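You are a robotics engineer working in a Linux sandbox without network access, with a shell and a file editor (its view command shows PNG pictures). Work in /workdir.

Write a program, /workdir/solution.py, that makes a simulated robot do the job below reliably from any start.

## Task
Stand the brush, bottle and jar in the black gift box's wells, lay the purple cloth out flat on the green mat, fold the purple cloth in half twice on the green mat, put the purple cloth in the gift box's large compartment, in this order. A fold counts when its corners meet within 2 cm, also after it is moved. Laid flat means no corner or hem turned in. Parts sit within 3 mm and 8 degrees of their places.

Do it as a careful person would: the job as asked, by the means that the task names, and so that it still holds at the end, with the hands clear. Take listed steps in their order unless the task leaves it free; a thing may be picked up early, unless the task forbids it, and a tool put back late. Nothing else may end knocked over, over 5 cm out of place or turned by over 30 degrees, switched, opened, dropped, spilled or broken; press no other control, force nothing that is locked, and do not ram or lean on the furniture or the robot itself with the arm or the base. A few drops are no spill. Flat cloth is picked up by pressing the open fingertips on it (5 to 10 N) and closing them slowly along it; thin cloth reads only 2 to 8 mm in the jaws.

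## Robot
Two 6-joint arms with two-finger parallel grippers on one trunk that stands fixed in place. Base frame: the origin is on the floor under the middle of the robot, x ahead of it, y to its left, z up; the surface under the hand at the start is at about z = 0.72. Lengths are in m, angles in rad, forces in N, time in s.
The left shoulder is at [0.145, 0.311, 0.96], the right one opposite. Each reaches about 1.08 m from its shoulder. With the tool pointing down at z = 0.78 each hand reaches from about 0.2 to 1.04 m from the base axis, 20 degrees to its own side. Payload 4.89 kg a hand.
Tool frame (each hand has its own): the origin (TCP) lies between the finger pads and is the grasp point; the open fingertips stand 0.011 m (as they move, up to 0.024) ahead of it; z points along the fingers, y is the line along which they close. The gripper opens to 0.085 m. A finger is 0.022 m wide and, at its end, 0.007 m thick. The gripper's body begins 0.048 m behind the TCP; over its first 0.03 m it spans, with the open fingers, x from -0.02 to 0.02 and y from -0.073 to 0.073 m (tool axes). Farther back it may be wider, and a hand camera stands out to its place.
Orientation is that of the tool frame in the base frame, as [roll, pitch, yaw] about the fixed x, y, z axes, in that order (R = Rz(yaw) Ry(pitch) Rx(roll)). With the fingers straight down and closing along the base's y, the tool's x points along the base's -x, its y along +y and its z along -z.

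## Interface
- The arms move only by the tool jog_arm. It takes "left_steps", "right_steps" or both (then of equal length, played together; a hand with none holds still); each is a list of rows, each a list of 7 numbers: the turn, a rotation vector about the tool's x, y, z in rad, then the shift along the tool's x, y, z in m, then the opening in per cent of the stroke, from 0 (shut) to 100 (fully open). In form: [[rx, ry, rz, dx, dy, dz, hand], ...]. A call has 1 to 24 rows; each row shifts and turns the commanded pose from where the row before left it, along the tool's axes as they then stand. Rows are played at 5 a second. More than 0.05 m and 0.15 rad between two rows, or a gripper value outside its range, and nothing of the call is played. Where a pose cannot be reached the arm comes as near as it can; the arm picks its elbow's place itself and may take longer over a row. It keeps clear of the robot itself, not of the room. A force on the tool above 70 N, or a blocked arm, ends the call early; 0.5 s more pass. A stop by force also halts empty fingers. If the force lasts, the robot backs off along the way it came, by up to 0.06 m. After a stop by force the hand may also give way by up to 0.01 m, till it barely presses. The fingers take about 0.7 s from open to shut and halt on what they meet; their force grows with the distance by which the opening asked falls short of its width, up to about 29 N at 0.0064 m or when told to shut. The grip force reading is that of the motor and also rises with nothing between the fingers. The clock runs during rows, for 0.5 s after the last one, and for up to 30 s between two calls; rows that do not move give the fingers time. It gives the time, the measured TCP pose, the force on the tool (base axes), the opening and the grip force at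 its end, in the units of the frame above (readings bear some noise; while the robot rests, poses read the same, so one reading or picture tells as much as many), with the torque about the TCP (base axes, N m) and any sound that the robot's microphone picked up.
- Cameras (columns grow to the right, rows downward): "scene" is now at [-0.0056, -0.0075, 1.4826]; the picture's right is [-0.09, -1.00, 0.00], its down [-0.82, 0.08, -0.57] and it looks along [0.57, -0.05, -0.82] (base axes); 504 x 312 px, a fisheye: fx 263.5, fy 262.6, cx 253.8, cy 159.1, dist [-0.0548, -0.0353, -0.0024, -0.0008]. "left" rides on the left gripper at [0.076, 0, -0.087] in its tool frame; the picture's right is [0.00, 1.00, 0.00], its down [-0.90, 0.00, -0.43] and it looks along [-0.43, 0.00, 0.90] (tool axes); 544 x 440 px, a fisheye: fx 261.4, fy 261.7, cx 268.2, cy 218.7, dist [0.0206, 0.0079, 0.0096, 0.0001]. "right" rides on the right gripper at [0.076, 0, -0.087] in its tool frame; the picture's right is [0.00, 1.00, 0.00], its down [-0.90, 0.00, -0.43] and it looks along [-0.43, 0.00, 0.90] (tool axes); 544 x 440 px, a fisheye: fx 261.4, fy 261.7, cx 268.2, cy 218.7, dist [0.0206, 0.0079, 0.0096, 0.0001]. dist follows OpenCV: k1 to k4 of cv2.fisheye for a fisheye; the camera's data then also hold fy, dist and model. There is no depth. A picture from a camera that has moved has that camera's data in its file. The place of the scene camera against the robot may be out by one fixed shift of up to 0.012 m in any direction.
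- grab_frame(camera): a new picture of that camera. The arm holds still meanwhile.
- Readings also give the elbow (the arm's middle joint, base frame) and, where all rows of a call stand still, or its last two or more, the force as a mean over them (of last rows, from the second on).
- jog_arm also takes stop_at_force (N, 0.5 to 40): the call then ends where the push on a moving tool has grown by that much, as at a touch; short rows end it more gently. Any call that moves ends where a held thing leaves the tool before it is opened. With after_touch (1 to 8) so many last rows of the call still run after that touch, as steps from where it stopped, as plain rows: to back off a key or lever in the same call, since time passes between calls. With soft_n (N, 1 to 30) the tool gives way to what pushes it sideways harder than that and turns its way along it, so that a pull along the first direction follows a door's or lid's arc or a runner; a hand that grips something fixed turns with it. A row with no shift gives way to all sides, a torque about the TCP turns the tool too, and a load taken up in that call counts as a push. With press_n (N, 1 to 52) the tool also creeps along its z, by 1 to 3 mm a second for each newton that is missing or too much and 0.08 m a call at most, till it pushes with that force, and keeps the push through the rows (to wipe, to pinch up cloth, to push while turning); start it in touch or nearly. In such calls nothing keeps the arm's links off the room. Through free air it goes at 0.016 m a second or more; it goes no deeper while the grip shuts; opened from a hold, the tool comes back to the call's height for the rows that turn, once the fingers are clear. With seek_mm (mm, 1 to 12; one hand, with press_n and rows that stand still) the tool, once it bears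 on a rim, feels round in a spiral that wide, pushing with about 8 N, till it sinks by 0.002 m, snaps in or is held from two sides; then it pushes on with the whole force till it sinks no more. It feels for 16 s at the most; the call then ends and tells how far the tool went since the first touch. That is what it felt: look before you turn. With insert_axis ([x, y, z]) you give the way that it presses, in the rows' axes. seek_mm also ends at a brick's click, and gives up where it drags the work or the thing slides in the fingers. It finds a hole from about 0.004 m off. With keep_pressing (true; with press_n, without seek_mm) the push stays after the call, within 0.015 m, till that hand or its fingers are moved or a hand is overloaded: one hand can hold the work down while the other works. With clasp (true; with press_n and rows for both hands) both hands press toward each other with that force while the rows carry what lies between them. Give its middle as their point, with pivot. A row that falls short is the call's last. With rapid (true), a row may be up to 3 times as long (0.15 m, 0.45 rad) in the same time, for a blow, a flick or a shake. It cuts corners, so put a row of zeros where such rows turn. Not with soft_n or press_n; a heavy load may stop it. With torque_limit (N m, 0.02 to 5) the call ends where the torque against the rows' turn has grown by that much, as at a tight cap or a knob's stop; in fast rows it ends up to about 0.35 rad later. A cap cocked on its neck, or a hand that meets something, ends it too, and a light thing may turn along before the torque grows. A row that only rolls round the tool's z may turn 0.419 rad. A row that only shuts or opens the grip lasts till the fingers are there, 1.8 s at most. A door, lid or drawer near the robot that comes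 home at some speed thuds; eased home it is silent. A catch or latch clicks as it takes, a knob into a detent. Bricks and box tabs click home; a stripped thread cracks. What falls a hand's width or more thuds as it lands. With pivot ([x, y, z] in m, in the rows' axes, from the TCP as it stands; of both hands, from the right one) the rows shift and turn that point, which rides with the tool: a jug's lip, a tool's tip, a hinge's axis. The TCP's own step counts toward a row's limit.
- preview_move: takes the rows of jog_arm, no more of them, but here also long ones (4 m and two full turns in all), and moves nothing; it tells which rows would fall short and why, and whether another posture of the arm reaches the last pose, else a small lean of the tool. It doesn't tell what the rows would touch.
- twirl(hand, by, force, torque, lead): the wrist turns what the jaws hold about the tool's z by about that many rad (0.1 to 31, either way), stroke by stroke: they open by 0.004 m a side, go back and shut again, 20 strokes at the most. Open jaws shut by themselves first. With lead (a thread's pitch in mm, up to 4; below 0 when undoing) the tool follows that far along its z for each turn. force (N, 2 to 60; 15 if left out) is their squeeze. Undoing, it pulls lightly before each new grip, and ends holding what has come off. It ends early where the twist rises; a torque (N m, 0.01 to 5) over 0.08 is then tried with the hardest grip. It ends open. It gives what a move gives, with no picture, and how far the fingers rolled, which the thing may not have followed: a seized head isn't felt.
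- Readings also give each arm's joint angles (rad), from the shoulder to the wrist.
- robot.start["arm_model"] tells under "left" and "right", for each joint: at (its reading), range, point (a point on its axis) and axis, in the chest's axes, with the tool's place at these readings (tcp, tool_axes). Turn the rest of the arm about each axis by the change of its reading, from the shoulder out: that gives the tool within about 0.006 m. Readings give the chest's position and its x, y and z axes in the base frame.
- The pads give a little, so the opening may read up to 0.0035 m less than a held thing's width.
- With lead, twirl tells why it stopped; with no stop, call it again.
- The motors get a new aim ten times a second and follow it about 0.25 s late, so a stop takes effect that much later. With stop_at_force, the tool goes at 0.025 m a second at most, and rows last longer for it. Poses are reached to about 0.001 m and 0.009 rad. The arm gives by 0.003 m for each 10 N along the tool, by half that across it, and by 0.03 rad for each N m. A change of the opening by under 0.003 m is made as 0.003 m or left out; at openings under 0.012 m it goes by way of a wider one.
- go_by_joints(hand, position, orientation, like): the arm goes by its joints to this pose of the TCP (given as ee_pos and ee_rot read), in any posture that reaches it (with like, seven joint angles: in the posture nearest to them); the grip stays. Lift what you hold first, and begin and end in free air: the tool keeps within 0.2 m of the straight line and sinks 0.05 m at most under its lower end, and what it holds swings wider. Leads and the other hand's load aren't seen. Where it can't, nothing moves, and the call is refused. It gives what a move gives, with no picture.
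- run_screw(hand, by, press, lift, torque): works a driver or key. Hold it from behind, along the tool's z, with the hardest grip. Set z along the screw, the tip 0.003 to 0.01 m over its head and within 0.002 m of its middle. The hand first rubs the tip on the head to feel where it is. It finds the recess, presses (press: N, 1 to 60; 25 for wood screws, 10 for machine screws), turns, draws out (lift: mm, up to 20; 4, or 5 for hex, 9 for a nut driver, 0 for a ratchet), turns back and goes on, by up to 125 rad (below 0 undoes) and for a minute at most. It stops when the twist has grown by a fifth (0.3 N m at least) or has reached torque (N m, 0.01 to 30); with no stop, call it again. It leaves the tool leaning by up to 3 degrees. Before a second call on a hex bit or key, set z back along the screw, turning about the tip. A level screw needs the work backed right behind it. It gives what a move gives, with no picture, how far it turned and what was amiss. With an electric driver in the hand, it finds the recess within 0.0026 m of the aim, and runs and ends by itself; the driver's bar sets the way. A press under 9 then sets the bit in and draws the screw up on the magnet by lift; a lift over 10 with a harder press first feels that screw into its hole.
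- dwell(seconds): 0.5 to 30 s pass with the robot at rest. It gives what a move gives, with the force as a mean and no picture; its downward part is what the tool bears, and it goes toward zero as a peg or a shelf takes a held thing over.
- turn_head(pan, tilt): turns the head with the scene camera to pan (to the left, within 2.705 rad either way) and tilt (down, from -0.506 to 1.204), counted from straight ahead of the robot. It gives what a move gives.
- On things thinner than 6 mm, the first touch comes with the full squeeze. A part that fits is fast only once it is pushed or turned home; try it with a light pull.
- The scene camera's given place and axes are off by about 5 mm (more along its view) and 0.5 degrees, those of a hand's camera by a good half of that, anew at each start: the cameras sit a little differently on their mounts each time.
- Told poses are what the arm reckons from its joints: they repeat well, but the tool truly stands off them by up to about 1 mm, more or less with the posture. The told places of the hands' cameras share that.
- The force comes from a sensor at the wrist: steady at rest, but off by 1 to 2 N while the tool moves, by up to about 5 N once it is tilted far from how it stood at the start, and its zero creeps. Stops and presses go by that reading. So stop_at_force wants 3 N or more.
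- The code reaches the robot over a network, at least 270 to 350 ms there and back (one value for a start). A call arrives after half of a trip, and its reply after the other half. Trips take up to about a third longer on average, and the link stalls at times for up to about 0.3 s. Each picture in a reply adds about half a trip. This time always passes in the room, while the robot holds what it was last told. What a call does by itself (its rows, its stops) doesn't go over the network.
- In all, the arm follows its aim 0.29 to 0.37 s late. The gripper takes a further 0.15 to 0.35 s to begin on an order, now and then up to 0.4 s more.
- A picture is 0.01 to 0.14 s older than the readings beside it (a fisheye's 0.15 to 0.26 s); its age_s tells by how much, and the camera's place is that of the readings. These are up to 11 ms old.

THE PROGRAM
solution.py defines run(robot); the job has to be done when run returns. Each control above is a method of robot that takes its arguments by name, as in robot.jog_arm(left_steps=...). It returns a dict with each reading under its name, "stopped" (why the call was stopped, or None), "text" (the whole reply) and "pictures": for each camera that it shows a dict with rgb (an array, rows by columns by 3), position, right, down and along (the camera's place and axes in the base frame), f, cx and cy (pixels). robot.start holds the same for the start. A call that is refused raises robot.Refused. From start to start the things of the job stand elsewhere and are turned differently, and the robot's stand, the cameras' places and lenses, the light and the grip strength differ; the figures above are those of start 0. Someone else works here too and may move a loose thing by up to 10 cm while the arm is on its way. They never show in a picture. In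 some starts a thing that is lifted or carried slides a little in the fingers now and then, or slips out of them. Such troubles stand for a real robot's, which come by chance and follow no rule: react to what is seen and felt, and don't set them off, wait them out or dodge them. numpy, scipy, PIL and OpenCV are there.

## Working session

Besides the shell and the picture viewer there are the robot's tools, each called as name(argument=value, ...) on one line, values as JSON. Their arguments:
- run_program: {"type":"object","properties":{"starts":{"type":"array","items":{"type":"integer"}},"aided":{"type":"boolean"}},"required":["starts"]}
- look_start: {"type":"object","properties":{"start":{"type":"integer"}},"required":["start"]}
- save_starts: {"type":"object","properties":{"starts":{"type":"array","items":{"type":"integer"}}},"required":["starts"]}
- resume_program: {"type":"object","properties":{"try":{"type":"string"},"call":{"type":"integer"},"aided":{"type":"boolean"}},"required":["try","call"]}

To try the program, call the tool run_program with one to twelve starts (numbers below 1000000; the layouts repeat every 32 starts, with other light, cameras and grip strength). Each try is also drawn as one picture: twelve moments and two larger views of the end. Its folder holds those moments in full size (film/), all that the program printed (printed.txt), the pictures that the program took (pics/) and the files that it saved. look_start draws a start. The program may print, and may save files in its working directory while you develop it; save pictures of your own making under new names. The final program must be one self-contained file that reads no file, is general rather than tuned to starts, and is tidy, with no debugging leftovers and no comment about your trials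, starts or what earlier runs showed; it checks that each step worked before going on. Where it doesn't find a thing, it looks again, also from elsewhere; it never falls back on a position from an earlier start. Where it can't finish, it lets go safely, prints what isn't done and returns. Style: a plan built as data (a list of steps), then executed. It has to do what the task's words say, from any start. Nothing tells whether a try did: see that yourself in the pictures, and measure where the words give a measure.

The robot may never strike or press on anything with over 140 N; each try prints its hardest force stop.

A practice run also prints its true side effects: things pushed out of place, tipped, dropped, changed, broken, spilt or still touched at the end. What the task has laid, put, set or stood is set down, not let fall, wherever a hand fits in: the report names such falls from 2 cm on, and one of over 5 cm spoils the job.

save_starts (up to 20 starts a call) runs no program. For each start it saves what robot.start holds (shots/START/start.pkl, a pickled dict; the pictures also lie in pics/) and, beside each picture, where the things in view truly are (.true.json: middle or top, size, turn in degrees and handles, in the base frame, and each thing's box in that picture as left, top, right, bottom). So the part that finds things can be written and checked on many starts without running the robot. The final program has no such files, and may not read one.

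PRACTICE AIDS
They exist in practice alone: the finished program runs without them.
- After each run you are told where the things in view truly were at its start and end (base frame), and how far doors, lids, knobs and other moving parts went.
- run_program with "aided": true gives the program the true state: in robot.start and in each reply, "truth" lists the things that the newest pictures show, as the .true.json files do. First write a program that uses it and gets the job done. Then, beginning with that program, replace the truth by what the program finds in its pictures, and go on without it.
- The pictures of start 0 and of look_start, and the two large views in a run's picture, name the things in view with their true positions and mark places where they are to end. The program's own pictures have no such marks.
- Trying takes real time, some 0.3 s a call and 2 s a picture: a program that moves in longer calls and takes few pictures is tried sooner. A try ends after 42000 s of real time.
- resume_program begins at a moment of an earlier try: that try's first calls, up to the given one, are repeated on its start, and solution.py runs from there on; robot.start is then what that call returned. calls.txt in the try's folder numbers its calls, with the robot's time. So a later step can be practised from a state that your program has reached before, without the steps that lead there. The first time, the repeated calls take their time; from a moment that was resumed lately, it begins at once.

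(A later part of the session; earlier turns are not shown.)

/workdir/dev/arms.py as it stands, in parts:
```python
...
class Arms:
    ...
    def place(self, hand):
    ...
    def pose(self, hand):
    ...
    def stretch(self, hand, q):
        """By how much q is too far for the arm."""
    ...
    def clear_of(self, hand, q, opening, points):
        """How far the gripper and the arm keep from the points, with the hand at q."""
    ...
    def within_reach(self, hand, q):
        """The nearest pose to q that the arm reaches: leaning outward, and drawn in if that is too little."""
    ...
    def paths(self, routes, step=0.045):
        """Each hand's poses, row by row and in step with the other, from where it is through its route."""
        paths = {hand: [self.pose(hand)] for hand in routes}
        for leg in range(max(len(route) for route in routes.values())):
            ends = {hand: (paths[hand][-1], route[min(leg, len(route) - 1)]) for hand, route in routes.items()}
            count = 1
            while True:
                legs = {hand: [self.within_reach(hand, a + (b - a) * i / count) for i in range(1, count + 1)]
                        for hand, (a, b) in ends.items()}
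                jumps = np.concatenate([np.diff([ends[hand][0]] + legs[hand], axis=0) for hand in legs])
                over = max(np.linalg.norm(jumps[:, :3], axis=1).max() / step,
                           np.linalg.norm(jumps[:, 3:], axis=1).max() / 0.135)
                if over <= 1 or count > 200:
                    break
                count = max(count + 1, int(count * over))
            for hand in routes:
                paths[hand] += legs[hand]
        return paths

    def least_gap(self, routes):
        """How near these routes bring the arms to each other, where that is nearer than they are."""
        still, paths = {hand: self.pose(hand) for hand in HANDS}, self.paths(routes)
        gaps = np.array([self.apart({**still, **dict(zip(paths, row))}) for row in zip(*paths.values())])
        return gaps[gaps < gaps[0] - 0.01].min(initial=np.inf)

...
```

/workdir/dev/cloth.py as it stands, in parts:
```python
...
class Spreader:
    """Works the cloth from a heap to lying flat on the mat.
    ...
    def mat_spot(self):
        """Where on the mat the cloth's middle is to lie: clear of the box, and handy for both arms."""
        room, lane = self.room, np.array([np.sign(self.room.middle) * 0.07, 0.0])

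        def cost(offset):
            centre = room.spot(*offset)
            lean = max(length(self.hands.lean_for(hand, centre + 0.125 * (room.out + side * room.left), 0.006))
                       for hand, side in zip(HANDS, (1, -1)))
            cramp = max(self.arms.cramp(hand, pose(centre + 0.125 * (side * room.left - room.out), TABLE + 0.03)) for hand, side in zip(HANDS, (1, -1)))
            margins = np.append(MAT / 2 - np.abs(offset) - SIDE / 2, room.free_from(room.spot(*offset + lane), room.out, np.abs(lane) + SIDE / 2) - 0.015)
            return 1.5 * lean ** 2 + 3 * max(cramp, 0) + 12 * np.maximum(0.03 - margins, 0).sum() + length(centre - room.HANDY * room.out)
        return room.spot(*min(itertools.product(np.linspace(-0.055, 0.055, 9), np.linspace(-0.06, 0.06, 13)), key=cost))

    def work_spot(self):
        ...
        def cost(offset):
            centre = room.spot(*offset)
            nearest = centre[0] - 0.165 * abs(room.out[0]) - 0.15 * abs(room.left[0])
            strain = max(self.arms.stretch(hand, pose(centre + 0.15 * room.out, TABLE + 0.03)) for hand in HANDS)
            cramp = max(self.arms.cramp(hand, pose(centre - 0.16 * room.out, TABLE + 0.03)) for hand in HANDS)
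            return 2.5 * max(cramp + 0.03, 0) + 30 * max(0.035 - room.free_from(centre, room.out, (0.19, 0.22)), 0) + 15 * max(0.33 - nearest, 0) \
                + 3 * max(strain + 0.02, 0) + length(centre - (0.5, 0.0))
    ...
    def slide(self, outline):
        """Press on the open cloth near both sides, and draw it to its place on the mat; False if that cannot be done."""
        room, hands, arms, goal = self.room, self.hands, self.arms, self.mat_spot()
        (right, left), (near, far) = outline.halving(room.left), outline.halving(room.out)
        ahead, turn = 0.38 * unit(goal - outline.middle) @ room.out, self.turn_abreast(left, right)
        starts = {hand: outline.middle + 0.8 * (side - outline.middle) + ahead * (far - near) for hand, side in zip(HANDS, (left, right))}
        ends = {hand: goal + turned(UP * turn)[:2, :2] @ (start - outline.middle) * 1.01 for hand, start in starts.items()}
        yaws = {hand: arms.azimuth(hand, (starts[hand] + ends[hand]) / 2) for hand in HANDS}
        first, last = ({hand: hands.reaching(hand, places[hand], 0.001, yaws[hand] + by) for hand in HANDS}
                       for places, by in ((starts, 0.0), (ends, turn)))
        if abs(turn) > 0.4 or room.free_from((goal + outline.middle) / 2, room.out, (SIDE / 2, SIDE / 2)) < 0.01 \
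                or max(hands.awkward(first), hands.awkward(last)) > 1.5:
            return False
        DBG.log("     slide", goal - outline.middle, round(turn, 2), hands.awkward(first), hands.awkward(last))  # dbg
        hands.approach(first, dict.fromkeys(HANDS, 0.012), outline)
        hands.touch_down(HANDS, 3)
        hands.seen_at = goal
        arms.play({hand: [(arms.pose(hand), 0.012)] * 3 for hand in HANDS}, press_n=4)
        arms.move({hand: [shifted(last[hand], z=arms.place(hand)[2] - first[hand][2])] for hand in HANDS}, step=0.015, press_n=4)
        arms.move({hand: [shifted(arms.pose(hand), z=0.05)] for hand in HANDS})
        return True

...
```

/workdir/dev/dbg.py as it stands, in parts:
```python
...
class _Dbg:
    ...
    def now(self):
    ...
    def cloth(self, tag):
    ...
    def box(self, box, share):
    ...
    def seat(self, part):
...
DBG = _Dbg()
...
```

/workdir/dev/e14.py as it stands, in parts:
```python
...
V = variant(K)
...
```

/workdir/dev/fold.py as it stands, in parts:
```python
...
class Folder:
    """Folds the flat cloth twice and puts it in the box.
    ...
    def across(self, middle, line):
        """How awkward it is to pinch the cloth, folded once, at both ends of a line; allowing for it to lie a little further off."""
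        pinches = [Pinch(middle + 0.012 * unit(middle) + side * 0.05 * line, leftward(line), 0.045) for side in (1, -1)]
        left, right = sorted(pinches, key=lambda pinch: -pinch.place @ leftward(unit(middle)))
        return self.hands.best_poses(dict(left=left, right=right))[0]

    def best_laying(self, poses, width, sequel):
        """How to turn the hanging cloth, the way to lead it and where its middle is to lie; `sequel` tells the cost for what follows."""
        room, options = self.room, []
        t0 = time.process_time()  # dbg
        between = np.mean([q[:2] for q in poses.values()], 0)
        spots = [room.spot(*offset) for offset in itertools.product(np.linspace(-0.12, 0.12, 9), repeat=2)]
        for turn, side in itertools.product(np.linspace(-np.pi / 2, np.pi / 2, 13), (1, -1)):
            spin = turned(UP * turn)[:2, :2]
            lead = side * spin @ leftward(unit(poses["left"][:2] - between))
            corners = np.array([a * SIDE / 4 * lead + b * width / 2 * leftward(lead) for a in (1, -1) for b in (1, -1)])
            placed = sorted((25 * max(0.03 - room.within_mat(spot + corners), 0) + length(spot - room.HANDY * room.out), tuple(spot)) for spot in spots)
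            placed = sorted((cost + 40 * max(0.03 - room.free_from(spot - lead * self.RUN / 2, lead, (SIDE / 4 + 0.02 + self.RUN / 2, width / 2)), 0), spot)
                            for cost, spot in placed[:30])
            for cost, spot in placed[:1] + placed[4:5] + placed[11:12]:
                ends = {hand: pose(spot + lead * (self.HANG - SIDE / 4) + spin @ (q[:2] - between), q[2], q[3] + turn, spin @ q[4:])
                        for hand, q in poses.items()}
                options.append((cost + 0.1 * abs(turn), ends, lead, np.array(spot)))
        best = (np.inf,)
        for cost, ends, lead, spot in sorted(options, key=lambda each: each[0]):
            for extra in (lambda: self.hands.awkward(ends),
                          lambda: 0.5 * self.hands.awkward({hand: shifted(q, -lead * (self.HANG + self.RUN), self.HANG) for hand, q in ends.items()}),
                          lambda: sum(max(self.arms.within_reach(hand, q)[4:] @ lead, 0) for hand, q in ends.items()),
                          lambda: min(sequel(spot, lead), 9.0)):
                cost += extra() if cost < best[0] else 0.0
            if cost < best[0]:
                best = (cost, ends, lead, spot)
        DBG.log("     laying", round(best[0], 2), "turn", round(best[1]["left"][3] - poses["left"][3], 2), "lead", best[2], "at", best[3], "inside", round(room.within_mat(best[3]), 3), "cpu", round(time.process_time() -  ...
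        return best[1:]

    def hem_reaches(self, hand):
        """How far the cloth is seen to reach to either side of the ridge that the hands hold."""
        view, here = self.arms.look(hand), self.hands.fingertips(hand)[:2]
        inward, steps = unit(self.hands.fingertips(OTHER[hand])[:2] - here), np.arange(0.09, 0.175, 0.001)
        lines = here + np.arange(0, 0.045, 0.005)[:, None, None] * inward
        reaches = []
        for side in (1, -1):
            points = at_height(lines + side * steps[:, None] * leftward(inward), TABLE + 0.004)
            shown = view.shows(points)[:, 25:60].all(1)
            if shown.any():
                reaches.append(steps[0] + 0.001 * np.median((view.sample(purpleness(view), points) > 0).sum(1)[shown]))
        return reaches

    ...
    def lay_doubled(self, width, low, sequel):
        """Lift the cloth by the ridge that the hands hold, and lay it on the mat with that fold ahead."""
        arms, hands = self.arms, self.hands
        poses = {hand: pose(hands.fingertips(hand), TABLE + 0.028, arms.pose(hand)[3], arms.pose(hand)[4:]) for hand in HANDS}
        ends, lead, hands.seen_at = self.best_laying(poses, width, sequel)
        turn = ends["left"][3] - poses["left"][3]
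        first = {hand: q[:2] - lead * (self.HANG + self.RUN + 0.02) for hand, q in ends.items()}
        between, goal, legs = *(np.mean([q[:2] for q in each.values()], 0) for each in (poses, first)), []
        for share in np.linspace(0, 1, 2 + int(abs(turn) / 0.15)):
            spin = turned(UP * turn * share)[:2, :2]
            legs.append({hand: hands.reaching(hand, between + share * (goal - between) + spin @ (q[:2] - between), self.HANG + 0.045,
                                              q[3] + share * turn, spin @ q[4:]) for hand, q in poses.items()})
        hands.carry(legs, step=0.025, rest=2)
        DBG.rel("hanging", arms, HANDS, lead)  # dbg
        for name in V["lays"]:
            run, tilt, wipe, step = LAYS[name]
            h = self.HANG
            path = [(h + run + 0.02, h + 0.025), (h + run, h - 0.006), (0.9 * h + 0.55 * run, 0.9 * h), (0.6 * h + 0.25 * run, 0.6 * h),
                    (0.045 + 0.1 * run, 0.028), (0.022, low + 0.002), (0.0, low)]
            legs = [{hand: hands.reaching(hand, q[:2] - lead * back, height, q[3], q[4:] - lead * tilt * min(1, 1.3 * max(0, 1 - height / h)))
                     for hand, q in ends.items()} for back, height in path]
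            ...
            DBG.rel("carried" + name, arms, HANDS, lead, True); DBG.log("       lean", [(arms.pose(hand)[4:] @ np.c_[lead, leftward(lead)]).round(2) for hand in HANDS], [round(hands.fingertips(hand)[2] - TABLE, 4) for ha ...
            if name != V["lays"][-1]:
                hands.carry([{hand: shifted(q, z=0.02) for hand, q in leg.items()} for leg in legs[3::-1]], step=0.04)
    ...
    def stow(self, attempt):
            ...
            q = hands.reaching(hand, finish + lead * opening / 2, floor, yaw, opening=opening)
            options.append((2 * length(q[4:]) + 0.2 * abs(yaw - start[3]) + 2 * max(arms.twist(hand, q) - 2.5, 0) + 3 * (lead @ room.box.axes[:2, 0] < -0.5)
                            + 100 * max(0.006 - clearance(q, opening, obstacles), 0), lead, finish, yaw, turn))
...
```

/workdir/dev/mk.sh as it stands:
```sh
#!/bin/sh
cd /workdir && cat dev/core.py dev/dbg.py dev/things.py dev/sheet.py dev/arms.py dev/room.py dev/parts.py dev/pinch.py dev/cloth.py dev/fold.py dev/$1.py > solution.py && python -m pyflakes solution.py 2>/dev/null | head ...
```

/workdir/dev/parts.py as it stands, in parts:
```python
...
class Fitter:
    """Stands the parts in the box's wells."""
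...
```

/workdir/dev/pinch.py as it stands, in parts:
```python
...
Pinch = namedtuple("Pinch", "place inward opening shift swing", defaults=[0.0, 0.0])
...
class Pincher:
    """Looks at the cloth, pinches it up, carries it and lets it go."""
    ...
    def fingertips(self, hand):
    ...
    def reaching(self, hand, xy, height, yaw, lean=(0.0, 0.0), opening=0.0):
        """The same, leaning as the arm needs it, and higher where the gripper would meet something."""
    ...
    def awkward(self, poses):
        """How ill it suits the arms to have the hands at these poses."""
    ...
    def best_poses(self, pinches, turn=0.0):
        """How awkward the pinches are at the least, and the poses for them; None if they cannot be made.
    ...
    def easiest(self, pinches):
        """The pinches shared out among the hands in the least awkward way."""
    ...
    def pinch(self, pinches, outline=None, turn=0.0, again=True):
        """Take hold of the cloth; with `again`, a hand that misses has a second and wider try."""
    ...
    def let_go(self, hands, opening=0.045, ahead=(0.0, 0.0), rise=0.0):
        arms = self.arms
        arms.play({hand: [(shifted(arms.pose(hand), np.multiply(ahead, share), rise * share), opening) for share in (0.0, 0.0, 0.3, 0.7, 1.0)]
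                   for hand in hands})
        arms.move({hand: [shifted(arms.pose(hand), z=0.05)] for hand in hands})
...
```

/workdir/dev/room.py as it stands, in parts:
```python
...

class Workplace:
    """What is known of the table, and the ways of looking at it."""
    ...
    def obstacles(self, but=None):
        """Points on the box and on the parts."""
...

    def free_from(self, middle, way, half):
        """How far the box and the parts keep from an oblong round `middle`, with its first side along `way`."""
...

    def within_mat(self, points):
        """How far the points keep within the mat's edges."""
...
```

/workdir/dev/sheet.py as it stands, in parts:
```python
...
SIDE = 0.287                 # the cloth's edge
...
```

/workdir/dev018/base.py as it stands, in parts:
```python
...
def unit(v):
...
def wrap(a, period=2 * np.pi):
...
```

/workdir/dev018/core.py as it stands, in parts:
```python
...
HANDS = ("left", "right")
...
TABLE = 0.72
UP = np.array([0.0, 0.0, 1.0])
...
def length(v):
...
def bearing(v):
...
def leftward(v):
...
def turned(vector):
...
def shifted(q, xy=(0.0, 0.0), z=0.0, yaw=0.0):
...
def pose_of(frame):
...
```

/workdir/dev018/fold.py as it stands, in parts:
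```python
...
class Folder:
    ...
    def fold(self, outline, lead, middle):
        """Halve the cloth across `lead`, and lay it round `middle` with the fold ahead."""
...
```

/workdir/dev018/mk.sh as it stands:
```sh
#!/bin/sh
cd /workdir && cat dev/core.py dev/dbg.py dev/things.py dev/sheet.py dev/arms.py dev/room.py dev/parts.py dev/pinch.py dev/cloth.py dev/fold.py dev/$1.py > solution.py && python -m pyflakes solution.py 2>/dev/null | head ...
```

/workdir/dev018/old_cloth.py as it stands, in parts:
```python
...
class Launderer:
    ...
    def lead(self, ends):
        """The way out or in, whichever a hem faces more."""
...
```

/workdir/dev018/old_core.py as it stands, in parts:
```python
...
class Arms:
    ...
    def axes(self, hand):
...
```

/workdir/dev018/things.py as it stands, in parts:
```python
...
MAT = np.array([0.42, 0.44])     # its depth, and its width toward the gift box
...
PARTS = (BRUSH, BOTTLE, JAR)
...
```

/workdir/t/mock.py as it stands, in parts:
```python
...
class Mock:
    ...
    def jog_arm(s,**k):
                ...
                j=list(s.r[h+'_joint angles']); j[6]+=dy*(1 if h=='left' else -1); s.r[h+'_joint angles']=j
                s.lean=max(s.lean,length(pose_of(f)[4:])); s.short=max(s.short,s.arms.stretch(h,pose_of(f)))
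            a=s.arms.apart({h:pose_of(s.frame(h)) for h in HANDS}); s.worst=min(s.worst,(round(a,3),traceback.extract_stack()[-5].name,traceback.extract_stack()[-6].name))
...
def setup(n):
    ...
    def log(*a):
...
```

```bash
cd /workdir; python - <<'E'
f='dev/arms.py'; s=open(f).read()
i=s.index("        paths = {hand: [self.pose(hand)] for hand in routes}"); j=s.index("    def least_gap")
s=s[:i]+'''        def steps(first, last):
            jumps = last - first
            count = max(np.linalg.norm(jumps[:, :3], axis=1).max() / step, np.linalg.norm(jumps[:, 3:], axis=1).max() / 0.13)
            return np.linspace(first, last, max(int(np.ceil(count - 0.01)), 1) + 1)[1:]

        rows = [np.array([self.pose(hand) for hand in routes])]
        for leg in range(max(len(route) for route in routes.values())):
            for row in steps(rows[-1], np.array([route[min(leg, len(route) - 1)] for route in routes.values()])):
                rows += list(steps(rows[-1], np.array([self.within_reach(hand, q) for hand, q in zip(routes, row)])))
        return dict(zip(routes, map(list, np.swapaxes(rows, 0, 1))))

'''+s[j:]
open(f,'w').write(s)
f='dev/fold.py'; s=open(f).read()
s=s.replace('''            h = self.HANG
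''','''            h = self.HANG
            if any(arms.stretch(hand, q + pose((0, 0), 0, 0, -lead * tilt)) > 0 or arms.clear_of(hand, q + pose((0, 0), 0, 0, -lead * tilt), 0, self.room.obstacles()) < 0 for hand, q in ends.items()) and tilt:
                tilt, name = 0.0, name + "0"
''').replace('if name != V["lays"][-1]','if name[0] != V["lays"][-1]')
open(f,'w').write(s)
E
sh dev/mk.sh e14; cat > t/l19.py <<'E'
import sys; sys.argv=sys.argv[:1]+sys.argv[1:]
exec(open('/workdir/t/mock.py').read().split("if __name__")[0])
for n in range(32):
    T,r,room=setup(n); S=Spreader(Pincher(room))
    for p in PARTS: room.parts[p.name]=Fitter(room).seat(p)
    b=room.box.place[:2]-room.mat
    print(n,'mat',room.mat.round(2),'out',round(np.degrees(bearing(room.out))),'box',(b@np.c_[room.out,room.to_box]).round(2),round(np.degrees(wrap(bearing(room.box.axes[:,0])-bearing(room.out)))),'free of mat',round(room.free_from(room.mat,room.out,MAT/2),3),'spot',((S.mat_spot()-room.mat)@np.c_[room.out,room.to_box]).round(3))
E
python t/l19.py
```

```text
0 mat [ 0.76 -0.26] out 0 box [-0.03  0.39] 90 free of mat 0.026 spot [-0.027  0.04 ]
1 mat [ 0.76 -0.31] out 0 box [-0.01  0.35] -89 free of mat -0.011 spot [-0.041  0.02 ]
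2 mat [ 0.81 -0.31] out 0 box [-0.06  0.51] -89 free of mat 0.144 spot [-0.041  0.04 ]
3 mat [ 0.76 -0.31] out 0 box [-0.04  0.39] 97 free of mat 0.013 spot [-0.027  0.04 ]
4 mat [0.44 0.01] out 0 box [0.07 0.38] -93 free of mat 0.01 spot [0.028 0.01 ]
5 mat [ 0.76 -0.31] out 0 box [-0.04  0.51] -4 free of mat 0.182 spot [-0.027  0.04 ]
6 mat [ 0.44 -0.09] out 0 box [0.12 0.42] 175 free of mat 0.09 spot [ 0.028 -0.04 ]
7 mat [0.44 0.01] out 0 box [0.07 0.38] -85 free of mat 0.008 spot [0.028 0.01 ]
8 mat [ 0.76 -0.21] out 0 box [-0.03  0.42] 86 free of mat 0.054 spot [-0.027  0.04 ]
9 mat [0.44 0.01] out 0 box [0.12 0.33] 156 free of mat -0.039 spot [ 0.028 -0.01 ]
10 mat [ 0.76 -0.21] out 0 box [-0.07  0.38] -87 free of mat 0.014 spot [-0.027  0.04 ]
11 mat [ 0.81 -0.31] out 0 box [-0.06  0.46] -110 free of mat 0.077 spot [-0.041  0.04 ]
12 mat [0.44 0.01] out 0 box [0.06 0.37] -81 free of mat -0.006 spot [0.028 0.01 ]
13 mat [0.44 0.01] out 0 box [0.1  0.32] 160 free of mat -0.037 spot [ 0.028 -0.01 ]
14 mat [0.44 0.01] out 0 box [0.13 0.36] -175 free of mat 0.035 spot [0.028 0.01 ]
15 mat [ 0.81 -0.26] out 0 box [-0.08  0.32] 88 free of mat -0.052 spot [-0.041 -0.02 ]
16 mat [ 0.76 -0.41] out 0 box [-0.04  0.4 ] 82 free of mat 0.024 spot [-0.041  0.05 ]
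17 mat [ 0.76 -0.26] out 0 box [-0.05  0.35] 97 free of mat -0.027 spot [-0.027 -0.   ]
18 mat [0.44 0.01] out 0 box [0.08 0.36] -106 free of mat -0.02 spot [0.028 0.01 ]
19 mat [ 0.81 -0.36] out 0 box [-0.08  0.32] 92 free of mat -0.045 spot [-0.055 -0.01 ]
20 mat [ 0.76 -0.21] out 0 box [-0.08  0.27] 89 free of mat -0.092 spot [-0.027 -0.05 ]
21 mat [0.44 0.01] out 0 box [0.04 0.38] -84 free of mat 0.002 spot [0.028 0.01 ]
22 mat [ 0.76 -0.21] out 0 box [-0.07  0.46] 88 free of mat 0.095 spot [-0.027  0.04 ]
23 mat [ 0.76 -0.41] out 0 box [-0.03  0.37] 84 free of mat -0.005 spot [-0.041  0.03 ]
24 mat [ 0.81 -0.26] out 0 box [-0.09  0.36] -2 free of mat 0.04 spot [-0.027  0.04 ]
25 mat [ 0.44 -0.19] out 0 box [0.05 0.48] 102 free of mat 0.102 spot [ 0.028 -0.04 ]
26 mat [ 0.76 -0.31] out 0 box [-0.07  0.39] 94 free of mat 0.018 spot [-0.027  0.04 ]
27 mat [ 0.76 -0.21] out 0 box [-0.07  0.5 ] -100 free of mat 0.126 spot [-0.027  0.04 ]
28 mat [ 0.81 -0.36] out 0 box [-0.06  0.47] 93 free of mat 0.106 spot [-0.041  0.05 ]
29 mat [ 0.76 -0.31] out 0 box [-0.06  0.44] -91 free of mat 0.075 spot [-0.027  0.04 ]
30 mat [ 0.76 -0.36] out 0 box [-0.04  0.37] 83 free of mat -0.0 spot [-0.041  0.03 ]
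31 mat [0.59 0.04] out 45 box [0.11 0.33] -163 free of mat -0.015 spot [ 0.028 -0.04 ]
```

```bash
cd /workdir; cat > t/l19.py <<'E'
import sys
exec(open('/workdir/t/mock.py').read().split("if __name__")[0])
n=int(sys.argv[1]); T,r,room=setup(n); H=Pincher(room); S=Spreader(H); F=Folder(H)
for p in PARTS: room.parts[p.name]=Fitter(room).seat(p)
c=S.mat_spot(); pin=H.easiest([Pinch(c+s*0.123*room.left,room.out,0.04) for s in (1,-1)]); cost,P=H.best_poses(pin)
poses={h:pose(pin[h].place,TABLE+0.028,P[h][3],P[h][4:]) for h in HANDS}; print(cost,poses)
between=c
for turn in np.linspace(-np.pi/2,np.pi/2,7):
  for side in (1,-1):
    spin=turned(UP*turn)[:2,:2]; lead=side*spin@leftward(unit(poses['left'][:2]-between)); best=(99,)
    corners = np.array([a * SIDE / 4 * lead + b * SIDE / 2 * leftward(lead) for a in (1, -1) for b in (1, -1)])
    for off in itertools.product(np.linspace(-0.12,0,5),np.linspace(-0.12,0.12,9)):
        spot=room.spot(*off); a=25*max(0.03-room.within_mat(spot+corners),0); b=40*max(0.03-room.free_from(spot-lead*0.05,lead,(SIDE/4+0.07,SIDE/2)),0)
        if a+b>1.5: continue
        ends={h:pose(spot+lead*(F.HANG-SIDE/4)+spin@(q[:2]-between),q[2],q[3]+turn,spin@q[4:]) for h,q in poses.items()}
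        k=[a,b,H.awkward(ends),0.5*H.awkward({h:shifted(q,-lead*0.228,F.HANG) for h,q in ends.items()}),sum(max(room.arms.within_reach(h,q)[4:]@lead,0) for h,q in ends.items()),min(F.across(spot,lead),9)]
        best=min(best,(round(sum(k),2),np.round(k,2).tolist(),np.round(off,2).tolist()))
    print(round(turn,2),lead.round(2),best)
E
python t/l19.py 19
```

```text
0.7055327890989399 {'left': array([ 7.55000000e-01, -2.47000000e-01,  7.48000000e-01, -1.57079633e+00,
        1.01979700e-16, -3.60000000e-01]), 'right': array([ 0.755     , -0.493     ,  0.748     , -1.57079633,  0.        ,
       -0.        ])}
-1.57 [-0.  1.] (np.float64(14.16), [0.59, 0.3, 7.58, 4.85, 0.0, 0.85], [-0.06, 0.06])
-1.57 [ 0. -1.] (np.float64(23.21), [1.34, 0.0, 10.1, 2.38, 0.4, 9.0], [-0.09, -0.06])
-1.05 [-0.5   0.87] (np.float64(9.43), [0.25, 0.67, 2.98, 4.69, 0.0, 0.84], [-0.03, 0.03])
-1.05 [ 0.5  -0.87] (np.float64(19.98), [1.0, 0.26, 9.0, 0.22, 0.5, 9.0], [-0.06, -0.09])
-0.52 [-0.87  0.5 ] (np.float64(5.58), [0.35, 0.06, 0.54, 3.73, 0.0, 0.91], [-0.06, -0.03])
-0.52 [ 0.87 -0.5 ] (np.float64(16.35), [0.75, 0.73, 5.21, 0.13, 0.52, 9.0], [-0.06, -0.06])
0.0 [-1.  0.] (np.float64(10.08), [0.29, 0.0, 0.26, 0.53, 0.0, 9.0], [-0.12, 0.0])
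0.0 [1. 0.] (np.float64(9.46), [0.0, 0.0, 0.3, 0.13, 0.03, 9.0], [-0.09, 0.0])
0.52 [-0.87 -0.5 ] (np.float64(9.89), [0.0, 0.06, 0.26, 0.57, 0.0, 9.0], [0.0, -0.03])
0.52 [0.87 0.5 ] (np.float64(9.4), [0.0, 0.0, 0.26, 0.13, 0.0, 9.0], [-0.03, -0.03])
1.05 [-0.5  -0.87] (np.float64(11.24), [0.25, 1.18, 0.59, 0.14, 0.08, 9.0], [-0.03, -0.06])
1.05 [0.5  0.87] (np.float64(10.04), [0.0, 0.0, 0.26, 0.78, 0.0, 9.0], [0.0, -0.03])
1.57 [-0. -1.] (np.float64(13.24), [0.59, 0.7, 2.37, 0.13, 0.45, 9.0], [-0.06, -0.03])
1.57 [0. 1.] (np.float64(2.87), [0.0, 0.3, 0.26, 1.28, 0.0, 1.03], [-0.03, 0.06])
```

```bash
cd /workdir; python - <<'E'
f='dev/fold.py'; s=open(f).read()
i=s.index("    def best_laying"); j=s.index("    def hem_reaches")
s=s[:i]+'''    def best_laying(self, poses, width, sequel):
        """How to turn the hanging cloth, the way to lead it and where its middle is to lie; `sequel` tells the cost for what follows."""
        room, hands, options = self.room, self.hands, []
        t0 = time.process_time()  # dbg
        between, obstacles = np.mean([q[:2] for q in poses.values()], 0), room.obstacles()
        spots = [room.spot(*offset) for offset in itertools.product(np.linspace(-0.12, 0.12, 9), repeat=2)]
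        for turn, side in itertools.product(np.linspace(-np.pi / 2, np.pi / 2, 9), (1, -1)):
            spin = turned(UP * turn)[:2, :2]
            lead = side * spin @ leftward(unit(poses["left"][:2] - between))
            corners = np.array([a * SIDE / 4 * lead + b * width / 2 * leftward(lead) for a in (1, -1) for b in (1, -1)])
            for spot in spots:
                inside = room.within_mat(spot + corners)
                free = free_from(obstacles, spot - lead * self.RUN / 2, lead, (SIDE / 4 + 0.02 + self.RUN / 2, width / 2))
                if inside > 0.01:
                    options.append((25 * max(0.035 - inside, 0) + 40 * max(0.03 - free, 0) + 0.1 * abs(turn)
                                    + 0.5 * length(spot - room.HANDY * room.out), turn, spin, lead, spot))
        best = (np.inf,)
        for cost, turn, spin, lead, spot in sorted(options, key=lambda each: each[0]):
            ends = {hand: pose(spot + lead * (self.HANG - SIDE / 4) + spin @ (q[:2] - between), q[2], q[3] + turn, spin @ q[4:])
                    for hand, q in poses.items()}
            extras = (lambda: sum(2 * max(self.arms.within_reach(hand, q)[4:] @ lead, 0) for hand, q in ends.items()),
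                      lambda: hands.awkward(ends),
                      lambda: 0.5 * hands.awkward({hand: shifted(q, -lead * (self.HANG + self.RUN), self.HANG) for hand, q in ends.items()}),
                      lambda: sequel(spot, lead))
            for extra in extras:
                cost += extra() if cost < best[0] - 0.1 else 0.1
            if cost < best[0] - 0.1:
                best = (cost, ends, lead, spot)
        DBG.log("     laying", round(best[0], 2), "turn", round(best[1]["left"][3] - poses["left"][3], 2), "lead", best[2], "at", best[3], "cpu", round(time.process_time() - t0, 1))  # dbg
        return best[1:]

'''+s[j:]
s=s.replace("return self.hands.best_poses(dict(left=left, right=right))[0]","return np.clip(self.hands.best_poses(dict(left=left, right=right))[0] - 0.65, 0, 9)")
open(f,'w').write(s)
f='dev/room.py'; s=open(f).read()
i=s.index("    def free_from"); j=s.index("    def within_mat")
s=s[:i]+s[j:]
s=s.replace('''class Workplace:''','''def free_from(obstacles, middle, way, half):
    """How far the obstacles keep from an oblong round `middle`, with its first side along `way`."""
    return (np.abs((obstacles[:, :2] - middle) @ np.transpose([way, leftward(way)])) - half).max(1).min()


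class Workplace:''')
open(f,'w').write(s)
f='dev/cloth.py'; s=open(f).read()
s=s.replace("room.free_from(room.spot(*offset + lane),","free_from(obstacles, room.spot(*offset + lane),").replace("room.free_from(centre,","free_from(obstacles, centre,").replace("room.free_from((goal","free_from(room.obstacles(), (goal")
s=s.replace("room, lane = self.room, np.array([np.sign(self.room.middle) * 0.07, 0.0])","room, obstacles, lane = self.room, self.room.obstacles(), np.array([np.sign(self.room.middle) * 0.07, 0.0])")
s=s.replace('''handy for both arms."""
        room = self.room

        def cost(offset):
            centre = room.spot(*offset)
            nearest''','''handy for both arms."""
        room, obstacles = self.room, self.room.obstacles()

        def cost(offset):
            centre = room.spot(*offset)
            nearest''')
open(f,'w').write(s)
E
sh dev/mk.sh e14; (L=1 python t/mock.py 0 3 4 6 9 10 15 28 > /tmp/m1.txt 2>&1 &  L=1 python t/mock.py 16 19 20 23 25 31 30 2 > /tmp/m2.txt 2>&1; wait); cat /tmp/m1.txt /tmp/m2.txt | grep -v -E "iron [12]|take fold|slide"
```

```text
     laying 0.83 turn 0.0 lead [0. 1.] at [ 0.73 -0.17] cpu 4.5
     laying 0.51 turn 0.0 lead [-1.  0.] at [ 0.67 -0.17] cpu 3.0
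0 ok 0 t 369 flat 0.077 0.12 | iron 0.061 0.20 | f1 0.012 0.55 | f2 0.039 0.57 | stow 0.313 0.00 short 0 work [ 0.54 -0.28] mat [ 0.76 -0.26] [ 0.73 -0.22] 16
     laying 0.98 turn 1.57 lead [0. 1.] at [ 0.73 -0.22] cpu 6.3
     laying 0.61 turn 0.0 lead [-1.  0.] at [ 0.67 -0.22] cpu 3.8
3 ok 0 t 383 flat 0.079 0.24 | iron 0.061 0.32 | f1 0.014 0.55 | f2 0.039 0.57 | stow 0.244 0.04 short 0 work [ 0.55 -0.33] mat [ 0.76 -0.31] [ 0.73 -0.27] 19
     laying 0.09 turn -0.39 lead [-0.38 -0.92] at [0.44 0.01] cpu 0.4
     laying 0.41 turn 0.0 lead [-0.92  0.38] at [0.5  0.01] cpu 3.0
4 ok 0 t 344 flat 0.373 0.00 | iron 0.060 0.01 | f1 0.037 0.55 | f2 0.039 0.57 | stow 0.277 0.00 short 0 work [0.5  0.05] mat [0.44 0.01] [ 0.47 -0.  ] 11
     laying 0.1 turn 0.39 lead [-0.38  0.92] at [ 0.44 -0.03] cpu 0.5
     laying 0.59 turn 0.0 lead [-0.92 -0.38] at [0.5 0. ] cpu 4.5
6 ok 0 t 354 flat 0.077 0.00 | iron 0.061 0.00 | f1 0.039 0.55 | f2 0.033 0.57 | stow 0.276 0.00 short 0 work [ 0.5  -0.01] mat [ 0.44 -0.09] [ 0.47 -0.05] 12
     laying 0.09 turn -0.39 lead [-0.38 -0.92] at [0.44 0.01] cpu 0.3
     laying 0.6 turn 0.0 lead [-0.92  0.38] at [0.5  0.01] cpu 3.7
9 ok 0 t 356 flat 0.076 0.00 | iron 0.061 0.00 | f1 0.036 0.55 | f2 0.033 0.57 | stow 0.281 0.00 short 0 work [0.5  0.09] mat [0.44 0.01] [0.47 0.02] 12
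     laying 0.53 turn -0.39 lead [0.38 0.92] at [ 0.76 -0.18] cpu 3.5
     laying 0.67 turn 0.0 lead [ 0.92 -0.38] at [ 0.7  -0.15] cpu 3.9
10 ok 0 t 370 flat 0.076 0.02 | iron 0.060 0.08 | f1 0.019 0.04 | f2 0.038 0.20 | stow 0.323 0.00 short 0.023 work [ 0.52 -0.23] mat [ 0.76 -0.21] [ 0.73 -0.17] 15
     laying 0.8 turn 1.57 lead [0. 1.] at [ 0.78 -0.23] cpu 2.3
     laying 1.1 turn 0.0 lead [-1.  0.] at [ 0.72 -0.2 ] cpu 4.8
15 ok 0 t 379 flat 0.080 0.38 | iron 0.061 0.48 | f1 0.014 0.59 | f2 0.019 0.59 | stow 0.257 0.10 short 0 work [ 0.56 -0.36] mat [ 0.81 -0.26] [ 0.77 -0.28] 16
     laying 1.07 turn 1.57 lead [-0. -1.] at [ 0.78 -0.27] cpu 6.5
     laying 1.11 turn 0.0 lead [1. 0.] at [ 0.72 -0.27] cpu 9.1
28 ok 0 t 390 flat 0.079 0.50 | iron 0.060 0.60 | f1 0.023 0.41 | f2 0.048 0.49 | stow 0.238 0.00 short 0.032 work [ 0.54 -0.3 ] mat [ 0.81 -0.36] [ 0.77 -0.31] 25
     laying 1.06 turn 1.57 lead [0. 1.] at [ 0.73 -0.29] cpu 6.0
     laying 1.41 turn 0.0 lead [-1. -0.] at [ 0.67 -0.32] cpu 8.1
16 ok 0 t 384 flat 0.079 0.46 | iron 0.059 0.57 | f1 0.014 0.74 | f2 0.019 0.75 | stow 0.349 0.00 short 0.003 work [ 0.5  -0.41] mat [ 0.76 -0.41] [ 0.72 -0.36] 23
     laying 2.57 turn 1.57 lead [0. 1.] at [ 0.78 -0.3 ] cpu 6.9
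     laying 1.86 turn 0.0 lead [1. 0.] at [ 0.72 -0.3 ] cpu 10.5
19 ok 0 t 402 flat 0.062 0.71 | iron 0.062 0.03 | f1 0.014 1.41 | f2 0.044 0.55 | stow 0.376 0.00 short 0.008 work [ 0.57 -0.44] mat [ 0.81 -0.36] [ 0.76 -0.37] 28
     laying 0.79 turn 0.0 lead [0. 1.] at [ 0.73 -0.21] cpu 0.3
     laying 0.77 turn 0.0 lead [-1.  0.] at [ 0.67 -0.21] cpu 2.6
20 ok 0 t 374 flat 0.080 0.20 | iron 0.059 0.28 | f1 0.012 0.55 | f2 0.033 0.57 | stow 0.277 0.00 short 0 work [ 0.55 -0.35] mat [ 0.76 -0.21] [ 0.73 -0.26] 11
     laying 1.59 turn 1.57 lead [0. 1.] at [ 0.73 -0.32] cpu 6.1
     laying 1.17 turn 0.0 lead [1. 0.] at [ 0.67 -0.32] cpu 7.4
23 ok 0 t 376 flat 0.104 0.50 | iron 0.053 0.02 | f1 0.025 0.98 | f2 0.039 0.48 | stow 0.360 0.00 short 0.041 work [ 0.56 -0.45] mat [ 0.76 -0.41] [ 0.72 -0.38] 22
     laying 0.2 turn 0.0 lead [0. 1.] at [ 0.47 -0.1 ] cpu 0.2
     laying 0.44 turn 0.0 lead [-1.  0.] at [ 0.53 -0.1 ] cpu 3.4
25 ok 0 t 359 flat 0.076 0.00 | iron 0.060 0.01 | f1 0.029 0.55 | f2 0.039 0.57 | stow 0.380 0.00 short 0 work [ 0.5  -0.01] mat [ 0.44 -0.19] [ 0.47 -0.15] 11
     laying 0.16 turn 0.0 lead [-0.71  0.71] at [0.54 0.12] cpu 0.1
     laying 0.78 turn 0.0 lead [-0.71 -0.71] at [0.59 0.16] cpu 4.7
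31 ok 0 t 349 flat 0.354 0.00 | iron 0.045 0.01 | f1 0.055 0.55 | f2 0.033 0.57 | stow 0.126 0.86 short 0.0 work [0.56 0.09] mat [0.59 0.04] [0.58 0.08] 12
     laying 1.08 turn 1.57 lead [0. 1.] at [ 0.73 -0.27] cpu 5.3
     laying 0.79 turn 0.0 lead [ 1. -0.] at [ 0.67 -0.27] cpu 4.6
30 ok 0 t 375 flat 0.089 0.34 | iron 0.061 0.44 | f1 0.013 0.62 | f2 0.038 0.21 | stow 0.326 0.00 short 0.017 work [ 0.56 -0.4 ] mat [ 0.76 -0.36] [ 0.72 -0.33] 18
     laying 0.89 turn 1.57 lead [0. 1.] at [ 0.78 -0.22] cpu 5.8
     laying 0.59 turn 0.0 lead [1. 0.] at [ 0.72 -0.22] cpu 3.9
2 ok 0 t 383 flat 0.077 0.38 | iron 0.059 0.48 | f1 0.016 0.54 | f2 0.047 0.23 | stow 0.322 0.13 short 0.004 work [ 0.51 -0.21] mat [ 0.81 -0.31] [ 0.77 -0.27] 18
```

```bash
cd /workdir; python - <<'E'
f='dev/fold.py'; s=open(f).read()
i=s.index("            if any(arms.stretch(hand, q + pose"); j=s.index("                tilt, name = 0.0")
s=s[:i]+'''            tilted = {hand: hands.reaching(hand, q[:2], low, q[3], q[4:] - lead * tilt) for hand, q in ends.items()}
            if tilt and any(length(q[4:]) > 0.68 or q[2] > TABLE + 0.034 for q in tilted.values()) or tilt and hands.awkward(tilted) > 2.4:
'''+s[j:]
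open(f,'w').write(s)
s=open('t/mock.py').read()
s=s.replace("                s.lean=max(","                if os.environ.get('X') and (length(pose_of(f)[4:])>0.8 or s.arms.stretch(h,pose_of(f))>0.012): print(h,pose_of(f).round(2),round(s.arms.stretch(h,pose_of(f)),3),[x.name for x in traceback.extract_stack()[-8:-3]])\n                s.lean=max(")
open('t/mock.py','w').write(s)
E
sh dev/mk.sh e14; X=1 python t/mock.py 31 23 28 19 | awk '!seen[$NF $(NF-1) $(NF-2) $(NF-3)]++' | cut -c1-200
```

```text
right [ 1.02 -0.04  1.01  1.85  0.76  0.29] -0.013 ['<module>', 'stow', 'carry', 'move']
right [ 1.04 -0.05  0.98  1.86  0.78  0.29] -0.003 ['<module>', 'stow', 'draw_out', 'carry', 'move']
31 ok 0 t 349 flat 0.354 0.00 | iron 0.045 0.01 | f1 0.055 0.55 | f2 0.038 0.37 | stow 0.126 0.86 short 0.0 work [0.56 0.09] mat [0.59 0.04] [0.58 0.08] 12
left [ 0.59 -0.48  0.92 -0.1   0.58 -0.59] -0.003 ['<module>', 'fold_once', 'lay_doubled', 'carry', 'move']
left [ 0.75 -0.27  0.75 -1.57  0.   -0.32] 0.017 ['<module>', 'fold_again', 'lay_doubled', 'let_go']
left [ 0.79 -0.27  0.76 -1.57  0.07 -0.39] 0.02 ['<module>', 'fold_again', 'lay_doubled', 'let_go', 'move']
23 ok 0 t 376 flat 0.104 0.50 | iron 0.053 0.02 | f1 0.018 0.98 | f2 0.037 0.67 | stow 0.360 0.00 short 0.041 work [ 0.56 -0.45] mat [ 0.76 -0.41] [ 0.72 -0.38] 22
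left [ 0.65 -0.36  0.75 -0.    0.25 -0.06] 0.021 ['<module>', 'fold_once', 'lay_doubled', 'let_go']
left [ 0.65 -0.37  0.77 -0.    0.3  -0.13] 0.016 ['<module>', 'fold_once', 'lay_doubled', 'let_go', 'move']
28 ok 0 t 390 flat 0.079 0.50 | iron 0.060 0.60 | f1 0.021 0.55 | f2 0.048 0.49 | stow 0.238 0.00 short 0.032 work [ 0.54 -0.3 ] mat [ 0.81 -0.36] [ 0.77 -0.31] 25
19 ok 0 t 402 flat 0.062 0.71 | iron 0.062 0.03 | f1 0.014 1.41 | f2 0.044 0.55 | stow 0.376 0.00 short 0.008 work [ 0.57 -0.44] mat [ 0.81 -0.36] [ 0.76 -0.37] 29
```

```bash
cd /workdir; python - <<'E'
def sub(f,a,b,n=1):
    s=open(f).read(); assert s.count(a)>=1,(f,a); assert n!=1 or s.count(a)==1,(f,a,s.count(a)); open(f,'w').write(s.replace(a,b))
F='dev/fold.py'
sub(F,'''        poses = {hand: pose(hands.fingertips(hand), TABLE + 0.028, arms.pose(hand)[3], arms.pose(hand)[4:]) for hand in HANDS}
''','''        now = {hand: arms.pose(hand) for hand in HANDS}
        poses = {hand: pose(hands.fingertips(hand), TABLE + 0.028, q[3], unit(q[4:]) * min(length(q[4:]), 0.16)) for hand, q in now.items()}
''')
sub(F,'''            options.append((2 * length(q[4:]) + 0.2''','''            behind = hands.reaching(hand, home[:2] - 0.13 * lead, 0.13, yaw)
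            options.append((2 * length(q[4:]) + length(behind[4:]) + 0.2''')
sub('dev/pinch.py',"[(shifted(arms.pose(hand), np.multiply(ahead, share), rise * share), opening) for share in (0.0, 0.0, 0.3, 0.7, 1.0)]\n                   for hand in hands})",
"[(arms.within_reach(hand, shifted(arms.pose(hand), np.multiply(ahead, share), rise * share)), opening)\n                          for share in (0.0, 0.0, 0.25, 0.5, 0.75, 1.0)] for hand in hands})")
E
sh dev/mk.sh e14; (X=1 python t/mock.py 31 23 28 19  > /tmp/m1.txt 2>&1 &  FULL=1 python t/mock.py 16 4 20 0 > /tmp/m2.txt 2>&1; wait); cat /tmp/m1.txt /tmp/m2.txt | awk '!seen[$1 $NF $(NF-1) $(NF-2) $(NF-3)]++' | cut -c1-200
```

```text
right [ 1.02 -0.04  1.01  1.85  0.76  0.29] -0.013 ['<module>', 'stow', 'carry', 'move']
right [ 1.04 -0.05  0.98  1.86  0.78  0.29] -0.003 ['<module>', 'stow', 'draw_out', 'carry', 'move']
31 ok 0 t 349 flat 0.354 0.00 | iron 0.045 0.01 | f1 0.055 0.55 | f2 0.038 0.37 | stow 0.126 0.86 short 0.0 work [0.56 0.09] mat [0.59 0.04] [0.58 0.08] 12
left [ 0.6  -0.48  0.92 -0.1   0.52 -0.62] -0.003 ['<module>', 'fold_once', 'lay_doubled', 'carry', 'move']
23 ok 0 t 365 flat 0.104 0.50 | iron 0.053 0.02 | f1 0.020 0.95 | f2 0.005 0.75 | stow 0.352 0.00 short 0.0 work [ 0.56 -0.45] mat [ 0.76 -0.41] [ 0.72 -0.38] 23
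28 ok 0 t 390 flat 0.079 0.50 | iron 0.060 0.60 | f1 0.024 0.55 | f2 0.011 0.55 | stow 0.238 0.00 short 0.011 work [ 0.54 -0.3 ] mat [ 0.81 -0.36] [ 0.77 -0.31] 25
19 ok 0 t 393 flat 0.062 0.71 | iron 0.062 0.03 | f1 0.018 1.14 | f2 0.004 0.60 | stow 0.376 0.00 short 0.009 work [ 0.57 -0.44] mat [ 0.81 -0.36] [ 0.76 -0.37] 24
16 ok 0 t 606 flat 0.005 0.48 | iron 0.059 0.57 | f1 0.013 0.74 | f2 0.011 0.75 | stow 0.349 0.00 short 0.015 work [ 0.5  -0.41] mat [ 0.76 -0.41] [ 0.72 -0.36] 29
4 ok 0 t 555 flat 0.030 0.11 | iron 0.045 0.01 | f1 0.035 0.55 | f2 0.039 0.57 | stow 0.277 0.00 short 0 work [0.5  0.05] mat [0.44 0.01] [ 0.47 -0.  ] 14
20 ok 0 t 585 flat 0.023 0.32 | iron 0.059 0.28 | f1 0.012 0.38 | f2 0.038 0.43 | stow 0.277 0.00 short 0.013 work [ 0.55 -0.35] mat [ 0.76 -0.21] [ 0.73 -0.26] 16
0 ok 0 t 579 flat 0.033 0.21 | iron 0.061 0.20 | f1 0.012 0.26 | f2 0.039 0.57 | stow 0.313 0.00 short 0.006 work [ 0.54 -0.28] mat [ 0.76 -0.26] [ 0.73 -0.22] 19
```

```bash
cd /workdir; sed -i 's/or tilt and hands.awkward(tilted) > 2.4:/or tilt and (hands.awkward(tilted) > 2.4 or arms.apart(tilted) < 0.014):/' dev/fold.py; sh dev/mk.sh e14; python t/mock.py 23 9 | cut -c1-200
```

```text
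23 ok 0 t 365 flat 0.104 0.50 | iron 0.053 0.02 | f1 0.020 0.95 | f2 0.005 0.75 | stow 0.352 0.00 short 0.0 work [ 0.56 -0.45] mat [ 0.76 -0.41] [ 0.72 -0.38] 23
9 ok 0 t 357 flat 0.076 0.00 | iron 0.061 0.00 | f1 0.036 0.55 | f2 0.038 0.15 | stow 0.281 0.00 short 0 work [0.5  0.09] mat [0.44 0.01] [0.47 0.02] 12
```

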